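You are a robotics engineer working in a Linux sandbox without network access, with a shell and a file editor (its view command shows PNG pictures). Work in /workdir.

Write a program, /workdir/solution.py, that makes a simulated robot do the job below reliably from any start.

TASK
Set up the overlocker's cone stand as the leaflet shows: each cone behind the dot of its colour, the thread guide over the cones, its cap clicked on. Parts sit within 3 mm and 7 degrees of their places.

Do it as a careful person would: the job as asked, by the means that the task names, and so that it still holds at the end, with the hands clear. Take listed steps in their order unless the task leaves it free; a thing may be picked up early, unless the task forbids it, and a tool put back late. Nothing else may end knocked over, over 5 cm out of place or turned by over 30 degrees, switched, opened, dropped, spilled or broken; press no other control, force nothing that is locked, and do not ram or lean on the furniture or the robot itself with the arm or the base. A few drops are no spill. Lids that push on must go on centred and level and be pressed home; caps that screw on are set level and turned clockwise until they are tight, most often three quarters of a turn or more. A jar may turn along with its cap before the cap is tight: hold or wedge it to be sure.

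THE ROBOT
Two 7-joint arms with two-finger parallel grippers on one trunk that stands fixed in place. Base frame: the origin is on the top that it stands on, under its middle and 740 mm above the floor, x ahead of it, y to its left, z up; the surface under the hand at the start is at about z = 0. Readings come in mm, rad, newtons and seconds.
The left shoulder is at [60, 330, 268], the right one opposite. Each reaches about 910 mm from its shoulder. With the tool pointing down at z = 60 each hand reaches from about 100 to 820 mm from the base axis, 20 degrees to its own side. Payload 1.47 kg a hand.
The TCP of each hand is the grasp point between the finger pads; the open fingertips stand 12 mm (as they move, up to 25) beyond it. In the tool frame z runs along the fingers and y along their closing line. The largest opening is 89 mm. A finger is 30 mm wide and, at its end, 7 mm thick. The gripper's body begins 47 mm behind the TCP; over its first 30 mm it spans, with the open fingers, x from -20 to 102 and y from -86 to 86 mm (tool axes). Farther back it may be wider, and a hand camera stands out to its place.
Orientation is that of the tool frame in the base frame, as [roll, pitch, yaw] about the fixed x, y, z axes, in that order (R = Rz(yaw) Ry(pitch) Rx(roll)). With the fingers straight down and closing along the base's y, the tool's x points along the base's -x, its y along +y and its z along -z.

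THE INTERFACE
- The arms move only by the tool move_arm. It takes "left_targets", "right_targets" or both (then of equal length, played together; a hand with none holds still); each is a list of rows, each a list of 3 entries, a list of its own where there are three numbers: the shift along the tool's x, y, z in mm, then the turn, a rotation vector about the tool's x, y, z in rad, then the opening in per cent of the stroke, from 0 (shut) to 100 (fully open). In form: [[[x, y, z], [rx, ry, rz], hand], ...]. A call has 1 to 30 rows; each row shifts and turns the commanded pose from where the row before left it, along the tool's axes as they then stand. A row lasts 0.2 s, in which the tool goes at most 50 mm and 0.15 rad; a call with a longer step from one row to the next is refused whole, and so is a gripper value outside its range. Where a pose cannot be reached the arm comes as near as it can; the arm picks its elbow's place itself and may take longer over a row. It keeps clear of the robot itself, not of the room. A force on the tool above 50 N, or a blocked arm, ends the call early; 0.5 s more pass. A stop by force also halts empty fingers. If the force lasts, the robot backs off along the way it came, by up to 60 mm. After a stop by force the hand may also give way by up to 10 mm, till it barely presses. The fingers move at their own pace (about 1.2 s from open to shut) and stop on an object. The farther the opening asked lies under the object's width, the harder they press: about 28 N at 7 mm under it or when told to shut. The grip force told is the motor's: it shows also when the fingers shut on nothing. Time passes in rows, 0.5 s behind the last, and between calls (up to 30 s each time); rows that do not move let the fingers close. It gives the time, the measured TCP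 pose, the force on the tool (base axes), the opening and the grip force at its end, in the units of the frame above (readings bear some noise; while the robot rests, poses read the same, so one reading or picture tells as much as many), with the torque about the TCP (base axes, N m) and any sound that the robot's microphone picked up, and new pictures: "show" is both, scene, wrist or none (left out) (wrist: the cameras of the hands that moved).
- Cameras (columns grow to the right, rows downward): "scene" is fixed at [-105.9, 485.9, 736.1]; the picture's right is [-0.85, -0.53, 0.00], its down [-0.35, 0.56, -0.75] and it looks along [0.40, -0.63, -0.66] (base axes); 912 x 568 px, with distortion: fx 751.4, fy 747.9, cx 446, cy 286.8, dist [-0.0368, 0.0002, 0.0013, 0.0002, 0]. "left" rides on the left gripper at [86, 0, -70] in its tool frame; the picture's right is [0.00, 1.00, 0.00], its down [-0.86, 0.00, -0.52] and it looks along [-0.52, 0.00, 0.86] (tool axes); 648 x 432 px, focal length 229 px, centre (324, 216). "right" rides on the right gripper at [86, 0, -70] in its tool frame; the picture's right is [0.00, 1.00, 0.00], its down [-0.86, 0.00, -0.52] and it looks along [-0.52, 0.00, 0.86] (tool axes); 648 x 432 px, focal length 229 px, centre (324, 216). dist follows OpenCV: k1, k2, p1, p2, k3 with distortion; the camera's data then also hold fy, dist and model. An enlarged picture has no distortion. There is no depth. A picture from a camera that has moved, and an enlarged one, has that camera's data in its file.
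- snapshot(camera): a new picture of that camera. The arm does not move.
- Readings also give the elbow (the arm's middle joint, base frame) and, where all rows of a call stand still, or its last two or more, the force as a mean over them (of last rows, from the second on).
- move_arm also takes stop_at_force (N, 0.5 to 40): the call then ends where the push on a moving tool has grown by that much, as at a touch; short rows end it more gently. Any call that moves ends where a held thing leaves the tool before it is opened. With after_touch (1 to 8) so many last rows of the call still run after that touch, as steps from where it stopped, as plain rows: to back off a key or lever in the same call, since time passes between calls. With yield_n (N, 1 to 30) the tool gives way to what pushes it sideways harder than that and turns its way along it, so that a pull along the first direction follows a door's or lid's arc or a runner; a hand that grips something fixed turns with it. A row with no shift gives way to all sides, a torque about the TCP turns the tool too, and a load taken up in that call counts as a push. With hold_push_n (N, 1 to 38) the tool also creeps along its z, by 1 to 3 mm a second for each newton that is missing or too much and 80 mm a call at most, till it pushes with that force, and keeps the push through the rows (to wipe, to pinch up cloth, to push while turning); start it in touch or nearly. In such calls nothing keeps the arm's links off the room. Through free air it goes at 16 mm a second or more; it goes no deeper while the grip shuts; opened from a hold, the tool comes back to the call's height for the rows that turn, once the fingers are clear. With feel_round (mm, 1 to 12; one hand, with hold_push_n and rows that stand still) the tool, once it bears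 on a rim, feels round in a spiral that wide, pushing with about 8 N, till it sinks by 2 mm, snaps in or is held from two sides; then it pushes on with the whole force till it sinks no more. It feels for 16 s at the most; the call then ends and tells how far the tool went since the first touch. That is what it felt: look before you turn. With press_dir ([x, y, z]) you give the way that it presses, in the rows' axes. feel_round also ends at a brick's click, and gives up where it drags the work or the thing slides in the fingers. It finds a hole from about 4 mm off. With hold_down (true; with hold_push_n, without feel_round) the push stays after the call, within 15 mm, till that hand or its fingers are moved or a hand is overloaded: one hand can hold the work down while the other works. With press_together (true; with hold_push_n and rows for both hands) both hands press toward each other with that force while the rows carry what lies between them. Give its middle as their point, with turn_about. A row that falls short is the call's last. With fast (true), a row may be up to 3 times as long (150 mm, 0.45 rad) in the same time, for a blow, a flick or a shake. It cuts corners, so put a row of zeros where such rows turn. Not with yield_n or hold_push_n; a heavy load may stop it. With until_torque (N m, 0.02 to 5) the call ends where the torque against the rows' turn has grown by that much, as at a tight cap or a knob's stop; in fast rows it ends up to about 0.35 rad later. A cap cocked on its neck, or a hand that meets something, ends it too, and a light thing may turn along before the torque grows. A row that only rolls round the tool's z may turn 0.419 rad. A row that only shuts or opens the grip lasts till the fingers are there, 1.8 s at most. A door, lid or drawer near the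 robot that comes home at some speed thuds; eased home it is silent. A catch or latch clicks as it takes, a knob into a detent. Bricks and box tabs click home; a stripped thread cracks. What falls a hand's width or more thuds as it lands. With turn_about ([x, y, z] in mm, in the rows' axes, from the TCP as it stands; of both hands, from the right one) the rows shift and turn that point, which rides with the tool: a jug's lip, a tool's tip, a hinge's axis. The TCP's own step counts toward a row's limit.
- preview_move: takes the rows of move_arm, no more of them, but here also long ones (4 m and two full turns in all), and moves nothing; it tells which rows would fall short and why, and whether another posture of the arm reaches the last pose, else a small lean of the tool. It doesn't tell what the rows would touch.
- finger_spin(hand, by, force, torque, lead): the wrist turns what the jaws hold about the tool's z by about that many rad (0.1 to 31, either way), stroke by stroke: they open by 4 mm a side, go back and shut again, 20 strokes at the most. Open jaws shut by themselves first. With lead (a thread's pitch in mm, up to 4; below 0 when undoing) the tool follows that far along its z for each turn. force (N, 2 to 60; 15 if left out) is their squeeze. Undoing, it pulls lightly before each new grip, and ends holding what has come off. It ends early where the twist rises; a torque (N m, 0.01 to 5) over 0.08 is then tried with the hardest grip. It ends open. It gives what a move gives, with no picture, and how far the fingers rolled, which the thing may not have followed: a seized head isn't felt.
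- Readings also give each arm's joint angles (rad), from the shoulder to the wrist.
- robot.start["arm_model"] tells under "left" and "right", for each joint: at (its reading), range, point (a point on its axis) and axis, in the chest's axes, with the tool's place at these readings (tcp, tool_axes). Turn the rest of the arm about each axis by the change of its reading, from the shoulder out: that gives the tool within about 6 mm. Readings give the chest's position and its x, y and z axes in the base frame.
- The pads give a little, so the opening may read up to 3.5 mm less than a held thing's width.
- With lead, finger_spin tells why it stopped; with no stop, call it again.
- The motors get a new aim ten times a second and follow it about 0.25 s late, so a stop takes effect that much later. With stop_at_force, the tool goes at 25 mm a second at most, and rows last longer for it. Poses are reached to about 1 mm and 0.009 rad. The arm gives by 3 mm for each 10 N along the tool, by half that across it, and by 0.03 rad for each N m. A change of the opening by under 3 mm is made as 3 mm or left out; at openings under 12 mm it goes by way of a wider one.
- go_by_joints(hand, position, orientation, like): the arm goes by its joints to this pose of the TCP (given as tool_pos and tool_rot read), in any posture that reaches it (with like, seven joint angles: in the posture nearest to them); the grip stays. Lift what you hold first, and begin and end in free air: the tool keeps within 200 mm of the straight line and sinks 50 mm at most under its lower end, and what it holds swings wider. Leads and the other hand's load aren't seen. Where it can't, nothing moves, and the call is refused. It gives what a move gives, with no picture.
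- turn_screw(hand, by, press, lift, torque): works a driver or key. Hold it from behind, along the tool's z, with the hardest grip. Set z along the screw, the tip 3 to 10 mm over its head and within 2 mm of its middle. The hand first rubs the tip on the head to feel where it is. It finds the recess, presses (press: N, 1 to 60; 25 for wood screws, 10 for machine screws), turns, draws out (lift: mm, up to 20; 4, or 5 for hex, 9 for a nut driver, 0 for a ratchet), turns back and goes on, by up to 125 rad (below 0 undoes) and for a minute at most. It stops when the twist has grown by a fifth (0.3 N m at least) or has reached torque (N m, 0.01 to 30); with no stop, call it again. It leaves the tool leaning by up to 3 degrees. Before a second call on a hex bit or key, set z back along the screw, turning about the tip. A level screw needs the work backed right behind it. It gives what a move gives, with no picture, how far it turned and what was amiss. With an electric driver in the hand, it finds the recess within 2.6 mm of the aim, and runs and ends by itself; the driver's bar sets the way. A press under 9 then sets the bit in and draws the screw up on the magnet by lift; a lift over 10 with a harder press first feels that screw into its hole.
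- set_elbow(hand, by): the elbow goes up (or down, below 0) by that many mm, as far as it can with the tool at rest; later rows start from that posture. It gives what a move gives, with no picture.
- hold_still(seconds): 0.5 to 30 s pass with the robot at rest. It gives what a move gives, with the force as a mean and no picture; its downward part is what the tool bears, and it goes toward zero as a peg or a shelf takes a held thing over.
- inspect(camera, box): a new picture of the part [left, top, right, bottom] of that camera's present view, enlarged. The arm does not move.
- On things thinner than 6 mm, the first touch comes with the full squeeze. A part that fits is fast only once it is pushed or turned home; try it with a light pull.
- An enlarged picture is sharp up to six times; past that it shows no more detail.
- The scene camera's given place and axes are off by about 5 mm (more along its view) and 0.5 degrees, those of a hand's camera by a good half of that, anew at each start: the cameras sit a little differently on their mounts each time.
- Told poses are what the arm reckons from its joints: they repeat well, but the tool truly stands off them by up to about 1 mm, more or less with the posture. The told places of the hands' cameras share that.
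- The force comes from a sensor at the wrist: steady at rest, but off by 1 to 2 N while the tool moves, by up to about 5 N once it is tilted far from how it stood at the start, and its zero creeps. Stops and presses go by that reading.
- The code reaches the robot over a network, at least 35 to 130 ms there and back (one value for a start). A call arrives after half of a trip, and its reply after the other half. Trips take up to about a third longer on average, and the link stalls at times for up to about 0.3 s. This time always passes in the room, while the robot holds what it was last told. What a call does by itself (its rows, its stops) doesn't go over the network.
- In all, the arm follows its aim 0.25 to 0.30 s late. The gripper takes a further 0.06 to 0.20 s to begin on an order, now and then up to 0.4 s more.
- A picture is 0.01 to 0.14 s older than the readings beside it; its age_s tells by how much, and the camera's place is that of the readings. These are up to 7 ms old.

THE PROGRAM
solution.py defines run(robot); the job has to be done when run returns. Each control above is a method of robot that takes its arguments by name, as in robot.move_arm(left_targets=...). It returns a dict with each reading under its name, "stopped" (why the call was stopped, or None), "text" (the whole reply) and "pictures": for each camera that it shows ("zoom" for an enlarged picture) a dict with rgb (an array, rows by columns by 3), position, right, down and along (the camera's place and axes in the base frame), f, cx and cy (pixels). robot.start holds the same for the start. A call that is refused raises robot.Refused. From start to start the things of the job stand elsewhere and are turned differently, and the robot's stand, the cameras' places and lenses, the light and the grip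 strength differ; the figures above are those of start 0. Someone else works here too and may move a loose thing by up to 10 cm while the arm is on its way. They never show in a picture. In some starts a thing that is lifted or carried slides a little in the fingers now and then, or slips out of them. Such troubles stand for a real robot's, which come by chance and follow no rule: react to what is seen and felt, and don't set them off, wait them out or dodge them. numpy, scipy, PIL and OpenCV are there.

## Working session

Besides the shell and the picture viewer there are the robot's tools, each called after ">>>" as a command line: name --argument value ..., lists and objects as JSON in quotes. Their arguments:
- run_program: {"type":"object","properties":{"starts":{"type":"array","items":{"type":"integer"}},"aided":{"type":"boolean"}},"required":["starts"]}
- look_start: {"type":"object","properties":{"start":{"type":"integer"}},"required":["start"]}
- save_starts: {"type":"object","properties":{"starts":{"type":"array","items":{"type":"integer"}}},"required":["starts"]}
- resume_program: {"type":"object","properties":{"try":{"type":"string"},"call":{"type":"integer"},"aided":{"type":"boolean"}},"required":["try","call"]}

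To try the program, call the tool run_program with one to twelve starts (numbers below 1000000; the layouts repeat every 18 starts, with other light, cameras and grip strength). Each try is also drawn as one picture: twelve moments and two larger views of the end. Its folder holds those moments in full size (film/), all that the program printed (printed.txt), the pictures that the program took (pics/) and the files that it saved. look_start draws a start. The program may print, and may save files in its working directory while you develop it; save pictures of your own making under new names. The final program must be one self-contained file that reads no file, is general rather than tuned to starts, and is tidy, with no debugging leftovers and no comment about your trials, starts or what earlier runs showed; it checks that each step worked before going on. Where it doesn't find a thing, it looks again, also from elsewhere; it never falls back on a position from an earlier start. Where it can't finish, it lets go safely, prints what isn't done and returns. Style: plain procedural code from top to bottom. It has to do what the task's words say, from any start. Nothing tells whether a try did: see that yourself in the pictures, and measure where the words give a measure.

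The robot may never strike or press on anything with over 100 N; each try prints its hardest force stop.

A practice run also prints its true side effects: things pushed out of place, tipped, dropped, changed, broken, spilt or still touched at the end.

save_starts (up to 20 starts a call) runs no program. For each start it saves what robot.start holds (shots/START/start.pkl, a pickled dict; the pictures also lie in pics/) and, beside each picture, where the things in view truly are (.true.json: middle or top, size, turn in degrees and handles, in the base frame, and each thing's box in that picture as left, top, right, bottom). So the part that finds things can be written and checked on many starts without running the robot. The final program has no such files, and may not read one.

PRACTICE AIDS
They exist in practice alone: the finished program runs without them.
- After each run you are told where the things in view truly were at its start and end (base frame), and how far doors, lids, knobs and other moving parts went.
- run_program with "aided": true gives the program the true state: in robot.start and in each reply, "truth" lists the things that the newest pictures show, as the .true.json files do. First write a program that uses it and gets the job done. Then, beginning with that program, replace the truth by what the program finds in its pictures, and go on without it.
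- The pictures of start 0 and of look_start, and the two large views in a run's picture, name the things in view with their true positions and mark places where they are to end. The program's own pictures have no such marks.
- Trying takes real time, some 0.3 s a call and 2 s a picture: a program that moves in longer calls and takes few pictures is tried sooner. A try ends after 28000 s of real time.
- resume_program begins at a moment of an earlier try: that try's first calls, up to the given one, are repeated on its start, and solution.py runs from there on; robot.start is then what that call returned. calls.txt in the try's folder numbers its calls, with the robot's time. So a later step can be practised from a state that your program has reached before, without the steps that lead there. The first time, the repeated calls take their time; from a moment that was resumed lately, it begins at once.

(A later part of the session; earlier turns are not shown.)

```bash
cd /workdir && wc -l src/*.py && cat build.sh && cat src/a_parts.py src/b_motion.py
```

```text
  191 src/a_parts.py
  221 src/b_motion.py
  187 src/c1_fit.py
  215 src/c2_find.py
  230 src/c3_look.py
  164 src/d_plan.py
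  272 src/e_job.py
   47 src/z_dev.py
   36 src/z_rec.py
 1563 total
#!/bin/bash
cd /workdir/src
MAIN="a_parts.py b_motion.py c1_fit.py c2_find.py c3_look.py d_plan.py e_job.py"
case $1 in
 dev) cat $MAIN z_rec.py z_dev.py > ../solution.py; [ -n "$2" ] && echo "$2" >> ../solution.py;;
 final) cat $MAIN > ../solution.py;;
esac
python3 -m py_compile ../solution.py && wc -l ../solution.py
"""Sets up the overlocker's cone stand in the order of its leaflet.

Every part goes through the same round: find it with a hand camera, measure it from close by,
take it, measure it in the fingers, measure its seat, ease it in by feel, and look at the result.
Lengths are in mm and angles in rad. A pose is a 4 x 4 matrix in the base frame; a part's own
frame has its origin in the middle of its foot and z along its axis.
"""
from itertools import permutations
from types import SimpleNamespace

import cv2
import numpy as np
from scipy.optimize import least_squares
from scipy.spatial import ConvexHull, KDTree
from scipy.spatial.transform import Rotation


class Mishap(Exception):
    """A move or a check went wrong; the step is taken up again from a fresh look."""


# ---------------------------------------------------------------- poses

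def shift(x=0.0, y=0.0, z=0.0):
    pose = np.eye(4)
    pose[:3, 3] = x, y, z
    return pose


def turn(x=0.0, y=0.0, z=0.0):
    pose = np.eye(4)
    pose[:3, :3] = cv2.Rodrigues(np.array([x, y, z], float))[0]
    return pose


def inverse(pose):
    return np.linalg.inv(pose)


def moved(pose, points):
    return np.asarray(points, float) @ pose[:3, :3].T + pose[:3, 3]


def unit(vector):
    return vector / (np.linalg.norm(vector, axis=-1, keepdims=True) + 1e-9)


def wrapped(angle):
    return (angle + np.pi) % (2 * np.pi) - np.pi


def apart(one, other):
    """The level distance between two poses."""
    return np.linalg.norm(one[:2, 3] - other[:2, 3])


def lean(pose):
    return np.arccos(np.clip(pose[2, 2], -1, 1))


def heading(pose):
    return np.arctan2(-pose[0, 1], pose[1, 1])


# ---------------------------------------------------------------- the parts

def disc(radius, z, x=0.0, y=0.0):
    angles = np.linspace(0, 2 * np.pi, 40, endpoint=False)
    return np.c_[x + radius * np.cos(angles), y + radius * np.sin(angles), np.full(40, z)]


def oblong(length, width, z, x=0.0, y=0.0):
    corners = np.array([[1, 1], [-1, 1], [-1, -1], [1, -1]]) * [length / 2, width / 2] + [x, y]
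    return np.c_[corners, np.full(4, z)]


def turned(*profile):
    """A convex round body from (radius, height) pairs."""
    return [disc(radius, z) for radius, z in profile]


def block(length, width, bottom, top, x=0.0, y=0.0):
    return [oblong(length, width, bottom, x, y), oblong(length, width, top, x, y)]


PLATE = 22.0                                # thickness of the stand's base plate
SLOTS = (-114.0, -38.0, 38.0, 114.0)        # the pins' places along the plate
DOT = -40.0                                 # from a pin to its coloured dot
SOCKET = 50.0                               # from the row of pins to the mast
RACK = (-78.0, -26.0, 26.0, 78.0)           # the pins' places along their rack
COLOURS = ('red', 'blue', 'green', 'yellow')

# Each shape is a list of convex bodies from the bottom up, each with the edges on its end faces.
SHAPES = {
    'mat': [(block(278, 858, 0, 9), [oblong(278, 858, 9)])],
    'plate': [(block(90, 304, 0, PLATE, -9),
               [oblong(90, 304, PLATE, -9)] + [disc(radius, PLATE, x, y) for radius, x in ((4.3, 0), (7, DOT))
                                               for y in SLOTS]),
              (block(31.5, 35, 0, 40, 51.75), [oblong(31.5, 35, 40, 51.75), oblong(14.6, 14.6, 40, SOCKET)])],
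    'rack': [(block(30, 200, 0, 21), [oblong(30, 200, 21)] + [disc(4.4, 21, 0, y) for y in RACK])],
    'block': [(block(28, 28, 0, 24), [oblong(28, 28, 24)])],
    'pin': [(turned((2.8, 0), (3.95, 1.8), (3.95, 98.2), (2.8, 100)), [disc(2.8, 0), disc(2.8, 100)])],
    'felt': [(turned((26, 0), (26.9, 1), (26.9, 9), (26, 10)), [disc(26, 10), disc(5.9, 10)])],
    'holder': [(turned((21, 0), (16.9, 33.6), (13, 38)), [disc(21, 0), disc(6.5, 0), disc(13, 38), disc(4.45, 38)])],
    'cone': [(turned((26.4, 0), (28.9, 15.5), (20.8, 97.4), (17.4, 102)), []),
             (turned((12.9, 102), (11.75, 112)), [disc(11.75, 112), disc(8.6, 112)])],
    'thick mast': [(block(14, 14, 0, 135), []),
                   (block(18, 18, 135, 165), [oblong(18, 18, 165), oblong(10.6, 10.6, 165)])],
    'thin mast': [(block(10, 10, 0, 85), []),
                  (block(18, 18, 85, 89), [oblong(18, 18, 89)]),
                  (block(10, 10, 89, 102), []),
                  (turned((4, 102), (4, 112), (2.65, 114)), [disc(2.65, 114)])],
    'guide': [(block(14, 248, 2, 10, -50), [oblong(14, 248, 10, -50)]),
              (block(32, 13, 2, 10, -27), []),
              (block(22, 22, 0, 14), [oblong(22, 22, 14), oblong(10.6, 10.6, 14)])],
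    'cap': [(turned((11.8, 0), (11.8, 17.5), (9.7, 20)), [disc(11.8, 0), disc(4.2, 0), disc(11.8, 17.5), disc(9.7, 20)])],
}

# How a part is handled. height: its length; sides: in how many ways it fits (0 if it is round);
# tips: where on it the fingertips go; width: what it measures there; waist and girth: the same when it
# is found lying; wide or narrow, and squeeze: the openings before and in the grip; depth: how far it
# slides from the mouth of its seat to the bottom; short: how far above the bottom it is let go;
# gap: from how high the seat shows past it.
HANDLING = {
    'pin': SimpleNamespace(height=100, sides=0, tips=56, width=8, waist=30, girth=8,
                           wide=30, narrow=15, squeeze=0, depth=18, short=0, gap=30),
    'felt': SimpleNamespace(height=10, sides=0, tips=2.5, width=50, waist=2.5, girth=50,
                            wide=68, narrow=60, squeeze=49, depth=82, short=14, gap=55),
    'holder': SimpleNamespace(height=38, sides=0, tips=14, width=38, waist=8, girth=38,
                              wide=56, narrow=48, squeeze=0, depth=72, short=0, gap=50),
    'cone': SimpleNamespace(height=112, sides=0, tips=76, width=46, waist=52, girth=49,
                            wide=66, narrow=57, squeeze=0, depth=72, short=0, gap=85),
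    'thick mast': SimpleNamespace(height=165, sides=4, tips=137, width=18, waist=78, girth=14,
                                  wide=40, narrow=24, squeeze=0, depth=31.7, short=0, gap=60),
    'thin mast': SimpleNamespace(height=114, sides=4, tips=92, width=10, waist=33, girth=14,
                                 wide=32, narrow=18, squeeze=0, depth=27, short=0, gap=45),
    'guide': SimpleNamespace(height=14, sides=1, tips=2, width=22, waist=2, girth=22,
                             wide=44, narrow=28, squeeze=0, depth=25, short=0, gap=45),
    'cap': SimpleNamespace(height=20, sides=0, tips=5, width=24, waist=2, girth=23,
                           wide=42, narrow=30, squeeze=0, depth=11, short=0, gap=35),
}
STANDS_ALONE = ('felt', 'holder', 'cone', 'cap')
RESTS_ON = {'pin': 'plate', 'felt': 'pin', 'holder': 'pin', 'cone': 'pin',
            'thick mast': 'plate', 'thin mast': 'thick mast', 'guide': 'thin mast', 'cap': 'guide'}
FOOT = {'pin': 4, 'felt': 18, 'holder': 28, 'cone': 28,         # how high over the foot of what it rests on
        'thick mast': 8.3, 'thin mast': 138, 'guide': 89, 'cap': 14}


def thing(kind, pose, colour=None):
    return SimpleNamespace(kind=kind, pose=pose, colour=colour, score=0.0)


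def middle(item):
    """The middle of a thing's main body."""
    return moved(item.pose, np.vstack(SHAPES[item.kind][0][0]).mean(axis=0))


def forget(job, item):
    job.things = [other for other in job.things if other is not item]


def seat_of(job, kind, slot):
    """Where a part's foot belongs."""
    if RESTS_ON[kind] == 'plate':
        return job.plate.pose @ (shift(0, SLOTS[slot], FOOT[kind]) if kind == 'pin' else shift(SOCKET, 0, FOOT[kind]))
    return job.fitted[RESTS_ON[kind], slot].pose @ shift(z=FOOT[kind])


def along_edges(ring, spacing):
    """Points along a closed line, at most about `spacing` from each other."""
    sides = np.roll(ring, -1, axis=0) - ring
    counts = np.ceil(np.linalg.norm(sides, axis=1) / spacing).astype(int)
    side = np.repeat(np.arange(len(ring)), counts)
    share = (np.arange(len(side)) - (np.cumsum(counts) - counts)[side]) / counts[side]
    return ring[side] + share[:, None] * sides[side]


def skin(kind):
    """Points all over a shape's sides, for keeping clear of it."""
    points = []
    for rings, _ in SHAPES[kind]:
        for low, high in zip(rings, rings[1:]):
            for ring in np.linspace(low, high, 2 + int((high[0, 2] - low[0, 2]) / 12)):
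                points.append(along_edges(ring, 8) if len(ring) == 4 else ring[::2])
    return np.vstack(points)


SKINS = {kind: skin(kind) for kind in SHAPES}
CORNERS = {kind: np.vstack([ring for rings, _ in shape for ring in rings]) for kind, shape in SHAPES.items()}


# ---------------------------------------------------------------- moving the arms

SHOULDERS = {'left': np.array([60.0, 330.0, 268.0]), 'right': np.array([60.0, -330.0, 268.0])}
OUTWARD = {'left': 1, 'right': -1}
UPPER_ARM, FOREARM, WRIST_OFFSET, HAND_LENGTH = 297.7, 351.2, 76.0, 247.0
STROKE = 89.2
DOWN = turn(y=np.pi)                        # fingers straight down, closing along the base's y


def fingertips(opening):
    """How far the fingertips stand beyond the TCP."""
    return np.sqrt(55 ** 2 - (opening / 2 - 8.2) ** 2) - 30


def bearing(hand, pose):
    return np.arctan2(pose[1, 3] - SHOULDERS[hand][1], pose[0, 3] - SHOULDERS[hand][0])


def radius(hand, pose):
    return np.linalg.norm(pose[:2, 3] - SHOULDERS[hand][:2])


def around(hand, angle, distance, z, twist):
    """A downward tool pose given about the arm's own axis; twist 0 has the camera on the inside."""
    return shift(*SHOULDERS[hand][:2], z) @ turn(z=angle) @ shift(distance) @ turn(z=twist) @ DOWN


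def posture(hand, tool, flipped):
    """The arm with its elbow up at this tool pose, or None if it is too near a limit there.

    With the wrist flipped over, the hand gets close to the arm's own base but less far out.
    """
    axis = tool[:3, 2]
    back = tool[:3, 3] - HAND_LENGTH * axis - SHOULDERS[hand]
    forearm = unit(back * [1, 1, 0])
    for _ in range(5):
        wrist = back + (1 if flipped else -1) * WRIST_OFFSET * unit(forearm - forearm @ axis * axis)
        span = np.linalg.norm(wrist)
        if not 172 < span < 632:
            return None
        q1 = np.arctan2(wrist[1], wrist[0])
        q2 = (np.arctan2(np.hypot(*wrist[:2]), wrist[2]) - 0.1773
              - np.arccos((UPPER_ARM ** 2 + span ** 2 - FOREARM ** 2) / (2 * UPPER_ARM * span)))
        q4 = np.arccos((span ** 2 - UPPER_ARM ** 2 - FOREARM ** 2) / (2 * UPPER_ARM * FOREARM)) + 0.4
        frame = (turn(z=q1) @ turn(y=q2 + q4))[:3, :3]
        forearm = frame[:, 2]
    rest = frame.T @ tool[:3, :3] * [-1, -1, 1]
    mirror = -OUTWARD[hand]
    q5 = mirror * np.arctan2(rest[1, 2], rest[0, 2])
    q6 = np.arccos(np.clip(rest[2, 2], -1, 1))
    q7 = mirror * np.arctan2(rest[2, 1], -rest[2, 0])
    if flipped:
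        if not -1.2 < q5 < 0.25 or q6 > 1.6:
            return None
        q5, q6, q7 = min(q5 + np.pi, 2.85), -q6, wrapped(q7 + np.pi)
    if abs(q7) > (2.75 if flipped else 2.85) or abs(q5) > 2.85 or not 0.4 < abs(q6) < 2.6 or abs(q1) > 2.6:
        return None
    return SimpleNamespace(angles=[mirror * q1, q2, 0, q4, q5, q6, q7], span=span,
                           wrist=wrist + SHOULDERS[hand], forearm=forearm)


def tool_pose(job, hand):
    pose = shift(*job.now[hand + '_tool_pos'])
    pose[:3, :3] = Rotation.from_euler('xyz', job.now[hand + '_tool_rot']).as_matrix()
    return pose


def command(job, hand, control, /, **arguments):
    """Runs one control that moves an arm, and returns why it stopped early ('' if it did not)."""
    job.now = control(**arguments)
    stopped = job.now['stopped'] or ''
    job.heard += ' ' + str(job.now.get('heard', ''))
    job.aim[hand] = tool_pose(job, hand)
    if 'left the tool' in stopped and job.held:
        raise Mishap('it slipped out of the fingers')
    if 'out of reach' in job.now['text']:
        raise Mishap(f'the {hand} arm fell short')
    return stopped


def rows_to(job, hand, goal, step):
    """Equal rows that lead straight from the commanded pose to the goal."""
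    start = job.aim[hand]
    way = start[:3, :3].T @ (goal[:3, 3] - start[:3, 3])
    spin = Rotation.from_matrix(start[:3, :3].T @ goal[:3, :3]).as_rotvec()
    count = 1 + int(max(np.linalg.norm(way) / step, np.linalg.norm(spin) / 0.14))
    return [[(turn(*spin * i / count)[:3, :3].T @ way / count).tolist(), (spin / count).tolist(),
             min(100.0, job.opening[hand] / STROKE * 100)] for i in range(count)]


def line(job, hand, goal, step=45, touch=None):
    """Moves straight to the goal. With `touch` (N) it ends at a contact, and then returns True."""
    start = job.aim[hand]
    rows = rows_to(job, hand, goal, step)
    guard = {'stop_at_force': touch} if touch else {}
    for first in range(0, len(rows), 30):
        stopped = command(job, hand, job.robot.move_arm, **{hand + '_targets': rows[first:first + 30]}, **guard)
        if stopped and not touch:
            raise Mishap('the hand met something on its way')
        if stopped:
            if "row's line" in stopped:
                way = unit(goal[:3, 3] - start[:3, 3])
                reached = start[:3, 3] + way * ((job.aim[hand][:3, 3] - start[:3, 3]) @ way)
                job.aim[hand] = shift(*reached - goal[:3, 3]) @ goal
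            return True
    if np.linalg.norm(job.aim[hand][:3, 3] - goal[:3, 3]) < 2.5:
        job.aim[hand] = goal
    return False


def in_reach(job, hand, goal):
    rows = rows_to(job, hand, goal, 45)
    return 'every row is in reach' in job.robot.preview_move(**{hand + '_targets': rows})['text']


def set_fingers(job, hand, opening):
    aim = job.aim[hand]
    job.opening[hand] = opening
    command(job, hand, job.robot.move_arm, **{hand + '_targets': rows_to(job, hand, aim, 1)})
    job.aim[hand] = aim


def press(job, hand, seat, force, seconds=1.2, **options):
    """Pushes down along a seat's axis."""
    rows = rows_to(job, hand, job.aim[hand], 1) * round(seconds / 0.2)
    way = -seat[:3, 2] @ job.aim[hand][:3, :3]
    if way[2] < 0.98:
        options['press_dir'] = way.tolist()
    command(job, hand, job.robot.move_arm, **{hand + '_targets': rows}, hold_push_n=force, **options)


def arc(hand, start, goal, flipped, count):
    """Poses on the way round the arm's own axis, with the wrist rolling through its free range."""
    ends = []
    for pose in (start, goal):
        twist = heading(pose) - bearing(hand, pose)
        place = [bearing(hand, pose), radius(hand, pose), pose[2, 3], wrapped(twist) if flipped else twist % (2 * np.pi)]
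        slant = inverse(around(hand, *place)) @ pose
        ends.append(np.r_[place, Rotation.from_matrix(slant[:3, :3]).as_rotvec()])
    return [around(hand, *place[:4]) @ turn(*place[4:]) for place in np.linspace(*ends, count + 1)[1:]]


def by_joints(job, hand, goal, flipped):
    """Goes to a pose by the joints, which also puts the elbow back up. Returns False if it cannot."""
    arm = posture(hand, goal, flipped)
    if arm is None:
        return False
    try:
        stopped = command(job, hand, job.robot.go_by_joints, hand=hand, position=goal[:3, 3].tolist(),
                          orientation=Rotation.from_matrix(goal[:3, :3]).as_euler('xyz').tolist(),
                          like=[float(angle) for angle in arm.angles])
    except job.robot.Refused:
        return False
    if stopped:
        raise Mishap('the arm met something on its way')
    job.aim[hand] = goal
    return True


def leaning(hand, pose):
    """The pose leant sideways, which takes a flipped wrist off its limit."""
    angle = bearing(hand, pose)
    place = shift(*pose[:3, 3])
    return place @ turn(*0.2 * OUTWARD[hand] * np.array([np.cos(angle), np.sin(angle), 0])) @ inverse(place) @ pose


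def swing(job, hand, goal, flipped):
    """Goes to a pose through free air, by the first of three ways that the arm allows."""
    def by_way_of(poses):
        return all(by_joints(job, hand, pose, flipped) for pose in poses)

    legs = 1 + int(abs(bearing(hand, goal) - bearing(hand, job.aim[hand])) / 1.4)
    if by_way_of(arc(hand, job.aim[hand], goal, flipped, legs)):
        return
    way = [job.aim[hand]] + arc(hand, job.aim[hand], goal, flipped, legs)
    if job.held and flipped and by_way_of([leaning(hand, pose) for pose in way] + [goal]):
        return
    for pose in arc(hand, job.aim[hand], goal, flipped, 4):
        if not by_joints(job, hand, pose, flipped):
            if flipped != is_flipped(job, hand) or not in_reach(job, hand, pose):
                raise Mishap(f'the {hand} arm cannot go there')
            line(job, hand, pose)


def is_flipped(job, hand):
    return job.now[hand + '_joint angles'][5] < 0


def raised(job, tool, hang=25.0):
    """The tool lifted till what hangs under it passes over everything."""
    return shift(z=job.tallest + 55 + hang - tool[2, 3]) @ tool


def rise(job, hand, hang=25.0):
    high = raised(job, job.aim[hand], hang)
    if high[2, 3] > job.aim[hand][2, 3] + 5:
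        line(job, hand, high)


def sideways(job, hand):
    """The nearer of the two twists that suit the wrist both ways round."""
    twist = wrapped(heading(job.aim[hand]) - bearing(hand, job.aim[hand]))
    return np.pi / 2 if twist > 0 else -np.pi / 2


def park(job, hand):
    swing(job, hand, around(hand, 1.3 * OUTWARD[hand], 450, 330, sideways(job, hand)), is_flipped(job, hand))


def travel(job, hand, goal, flipped):
    """Brings a raised hand to another raised pose, after the other arm has made way."""
    for other in job.at_work - {hand}:
        park(job, other)
    job.at_work = {hand}
    if flipped != is_flipped(job, hand):
        open_air = around(hand, np.clip(bearing(hand, goal), -0.7, 0.7), 330, 370, sideways(job, hand))
        swing(job, hand, open_air, not flipped)
        swing(job, hand, open_air, flipped)
    swing(job, hand, goal, flipped)
```

```bash
cd /workdir && cat src/c1_fit.py
```

```text
# ---------------------------------------------------------------- fitting a shape to pictures

BODIES = {kind: [np.unique(ConvexHull(np.vstack([ring[::1 + len(ring) // 40] for ring in rings])).equations.round(4), axis=0)
                 for rings, _ in shape] for kind, shape in SHAPES.items()}


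def project(view, points):
    """The pixels where points show, and how many pixels make a millimetre there."""
    local = (points - view.camera[:3, 3]) @ view.camera[:3, :3]
    scale = view.f / np.maximum(local[..., 2:], 5)
    return local[..., :2] * scale + view.centre, scale[..., 0]


def sample(image, pixels):
    return cv2.remap(image, pixels.astype(np.float32), None, cv2.INTER_LINEAR)


def blot(mask, pixels):
    cv2.fillConvexPoly(mask, cv2.convexHull(pixels.round().astype(np.int32)), 0)


def view_of(job, hand, reply):
    """A hand camera's picture, with where it was taken from and which of it is clear of the hand."""
    picture = reply['pictures'].get('zoom') or reply['pictures'][hand]
    camera = shift(*picture['position'])
    camera[:3, :3] = np.c_[picture['right'], picture['down'], picture['along']]
    view = SimpleNamespace(hand=hand, camera=camera @ job.mounts[hand], f=picture['f'], rgb=picture['rgb'],
                           centre=np.array([picture['cx'], picture['cy']]) - 0.5, edges={}, tints={},
                           clear=np.pad(np.ones(np.subtract(picture['rgb'].shape[:2], 6), np.float32), 3))
    half = job.now[hand + '_grip_width'] / 2
    finger = np.vstack([oblong(31, 10, fingertips(2 * half) + 1, 0, half + 4.5),
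                        oblong(33, 26, -25, 0, half + 12.5), oblong(33, 26, -60, 0, half + 12.5)])
    knuckle = np.vstack([oblong(38, 24, -12, 0, half + 16), oblong(38, half + 30, -60, 0, half / 2 + 35)])
    palm = np.vstack(block(72, 130, -80, -46, -4))
    for corners in (finger, finger * [1, -1, 1], knuckle, knuckle * [1, -1, 1], palm):
        blot(view.clear, project(view, moved(tool_pose(job, hand), corners))[0])
    return view


def is_behind(eye, points, pose, planes):
    """Which of the points a convex body hides from the eye."""
    heights = moved(inverse(pose), np.vstack([eye, points])) @ planes[:, :3].T + planes[:, 3] + 0.25
    start, end = heights[0], heights[1:]
    crossing = start / (start - end + 1e-9)
    enters = np.where(start > 0, np.where(end > 0, 2, crossing), 0).max(axis=1)
    leaves = np.where((start <= 0) & (end > 0), crossing, 1).min(axis=1)
    return enters < leaves


def in_sight(view, points, items):
    """Which of the points are in the picture and hidden neither by the hand nor by these things."""
    pixels, _ = project(view, points)
    seen = sample(view.clear, pixels[None])[0] > 0.5
    low, high = pixels[seen].min(axis=0, initial=1e6), pixels[seen].max(axis=0, initial=-1e6)
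    for item in items:
        covered, _ = project(view, moved(item.pose, CORNERS[item.kind]))
        if (covered.min(axis=0) < high).all() and (covered.max(axis=0) > low).all():
            for planes in BODIES[item.kind]:
                seen[seen] = ~is_behind(view.camera[:3, 3], points[seen], item.pose, planes)
    return seen


def outline(view, item, others):
    """Points on the edges that a thing shows in a picture, and the pixel directions across these edges."""
    lines = []
    for rings, edges in SHAPES[item.kind]:
        corners = np.vstack(rings)
        pixels, _ = project(view, moved(item.pose, corners))
        lines += [corners[cv2.convexHull(pixels.astype(np.float32), returnPoints=False)[:, 0]]] + edges
    lines = [moved(item.pose, along_edges(line, max(2.5, np.ptp(CORNERS[item.kind]) / 100))) for line in lines]
    starts, ends = np.vstack(lines), np.vstack([np.roll(line, -1, axis=0) for line in lines])
    seen = in_sight(view, (starts + ends) / 2, [item] + others)
    along = unit(project(view, ends[seen])[0] - project(view, starts[seen])[0])
    return (starts + ends)[seen] / 2, along[:, ::-1] * [1, -1]


def edge_strength(view, blur, pixels, across):
    """How clearly, from 0 to 1, the picture changes in the direction `across` at each row of pixels."""
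    blur = round(max(1.0, blur))
    if blur not in view.edges:
        smooth = cv2.GaussianBlur(view.rgb + np.float32(12), (0, 0), blur)
        level = cv2.GaussianBlur(smooth, (0, 0), 2 * blur)
        red, green, blue = np.moveaxis((cv2.Sobel(smooth, -1, 1, 0) + 1j * cv2.Sobel(smooth, -1, 0, 1)) / level, 2, 0)
        squares = (0.3 * blur) ** 2 * ((red + green + blue) ** 2 / 9 + 2 * (red - green) ** 2 + 2 * (blue - green) ** 2)
        view.edges[blur] = np.dstack([squares.real, squares.imag]).astype(np.float32)
    doubled = np.c_[across[:, 0] ** 2 - across[:, 1] ** 2, 2 * across[:, 0] * across[:, 1]]
    step = np.sqrt(np.maximum(0, np.einsum('ijk,ik->ij', sample(view.edges[blur], pixels), doubled)))
    return step / (step + 0.1)


def match_edges(view, item, others, reach):
    """Pairs the thing's outline with the nearest edges of the picture, up to `reach` mm away.

    Gives the points, the normals of the planes through the eye that they should lie in, and the
    weights of these pairs; None where the thing is out of sight.
    """
    points, across = outline(view, item, others)
    if len(points) < 8:
        return None
    pixels, scale = project(view, points)
    steps = np.linspace(-1, 1, 25)
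    probes = pixels[:, None] + across[:, None] * (np.maximum(reach * scale, 1.5)[:, None] * steps)[..., None]
    strength = edge_strength(view, np.median(scale) * reach / 7, probes, across)
    peaks = (strength >= np.roll(strength, 1, axis=1)) & (strength >= np.roll(strength, -1, axis=1))
    merit = (strength * peaks * np.exp(-steps ** 2))[:, 1:-1]
    found = probes[np.arange(len(points)), merit.argmax(axis=1) + 1]
    normals = np.c_[across, -np.sum(across * (found - view.centre), axis=1) / view.f] @ view.camera[:3, :3].T
    return SimpleNamespace(view=view, points=points, normals=normals, weights=merit.max(axis=1),
                           noise=np.maximum(reach / 4, 0.5 / scale))


def misfit(match, motion):
    """The weighted gaps between matched edges once the thing has moved; wild ones count for little."""
    gaps = np.sum((moved(motion, match.points) - match.view.camera[:3, 3]) * match.normals, axis=1) / match.noise
    return match.weights * gaps / np.sqrt(1 + gaps ** 2 / 2) * np.sqrt(min(1, 60 / len(gaps)))


def change_in(frame, change):
    """The motion in the base frame for a shift and a turn in this frame's axes."""
    return frame @ shift(*change[:3]) @ turn(*change[3:]) @ inverse(frame)


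def scan(views, item, others, frame, span):
    """Shifts the thing, by up to `span` along the frame's axes, to where its outline meets most edges."""
    step = max(1.2, max(span) / (8 if min(span) else 12))
    grid = np.stack(np.meshgrid(*[step * np.arange(-(size // step), size // step + 1) for size in span]), axis=-1)
    shifts = grid.reshape(-1, 3) @ frame[:3, :3].T
    score = -0.03 * np.linalg.norm(shifts, axis=1) / max(span)
    for view in views:
        points, across = outline(view, item, others)
        if len(points) >= 8:
            few = slice(None, None, 1 + len(points) // 200)
            pixels, scale = project(view, points[few, None] + shifts)
            score += edge_strength(view, 0.5 * step * np.median(scale), pixels, across[few]).mean(axis=0)
    item.pose = shift(*shifts[score.argmax()]) @ item.pose


def fit(views, item, others, frame, slack, span=None):
    """Moves the thing so that its outline lies on the pictures' edges. Returns how well it does, 0 to 1.

    `slack` tells how far off the thing's pose is likely to be, as shifts along and turns about the
    axes of `frame`; `span` asks for a wider search first.
    """
    guess = item.pose
    if span:
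        scan(views, item, others, frame, span)
    frame = item.pose @ inverse(guess) @ frame
    start, slack, amounts = item.pose, np.array(slack, float), np.zeros(6)
    for reach in (4, 2.5, 2.5, 1.5, 1.0, 0.7):
        matches = [match for view in views for match in [match_edges(view, item, others, reach)] if match]
        if not matches:
            return 0.0
        undo = start @ inverse(item.pose)

        def residuals(amounts):
            motion = change_in(frame, amounts * slack) @ undo
            return np.concatenate([misfit(match, motion) for match in matches] + [amounts])

        amounts = least_squares(residuals, amounts, method='lm', max_nfev=40).x
        item.pose = change_in(frame, amounts * slack) @ start
    return np.concatenate([match.weights for match in matches]).mean()


def calibrate(job, hand, views):
    """Works out how a camera really sits on its mount, from its pictures of the plate from all round."""
    for span in (18, 5):
        sights = []
        for view in views:
            seen = thing('plate', job.plate.pose)
            if fit([view], seen, [], seen.pose, (5, 5, 10, 0.01, 0.01, 0.01), (span, span, span)) > 0.33:
                sights.append((match_edges(view, seen, [], 1.5), inverse(seen.pose)))

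        def poses(amounts):
            return (change_in(np.eye(4), amounts[:6] * (4, 4, 10, 0.006, 0.006, 0.006)),
                    change_in(job.plate.pose, amounts[6:] * (8, 8, 0, 0, 0, 0.03)) @ job.plate.pose)

        def residuals(amounts):
            mount, pose = poses(amounts)
            return np.concatenate([misfit(match, match.view.camera @ inverse(match.view.camera @ mount) @ pose @ undo)
                                   for match, undo in sights] + [amounts])

        mount, job.plate.pose = poses(least_squares(residuals, np.zeros(12)).x)
        job.mounts[hand] = job.mounts[hand] @ mount
        for view in views:
            view.camera = view.camera @ mount
```

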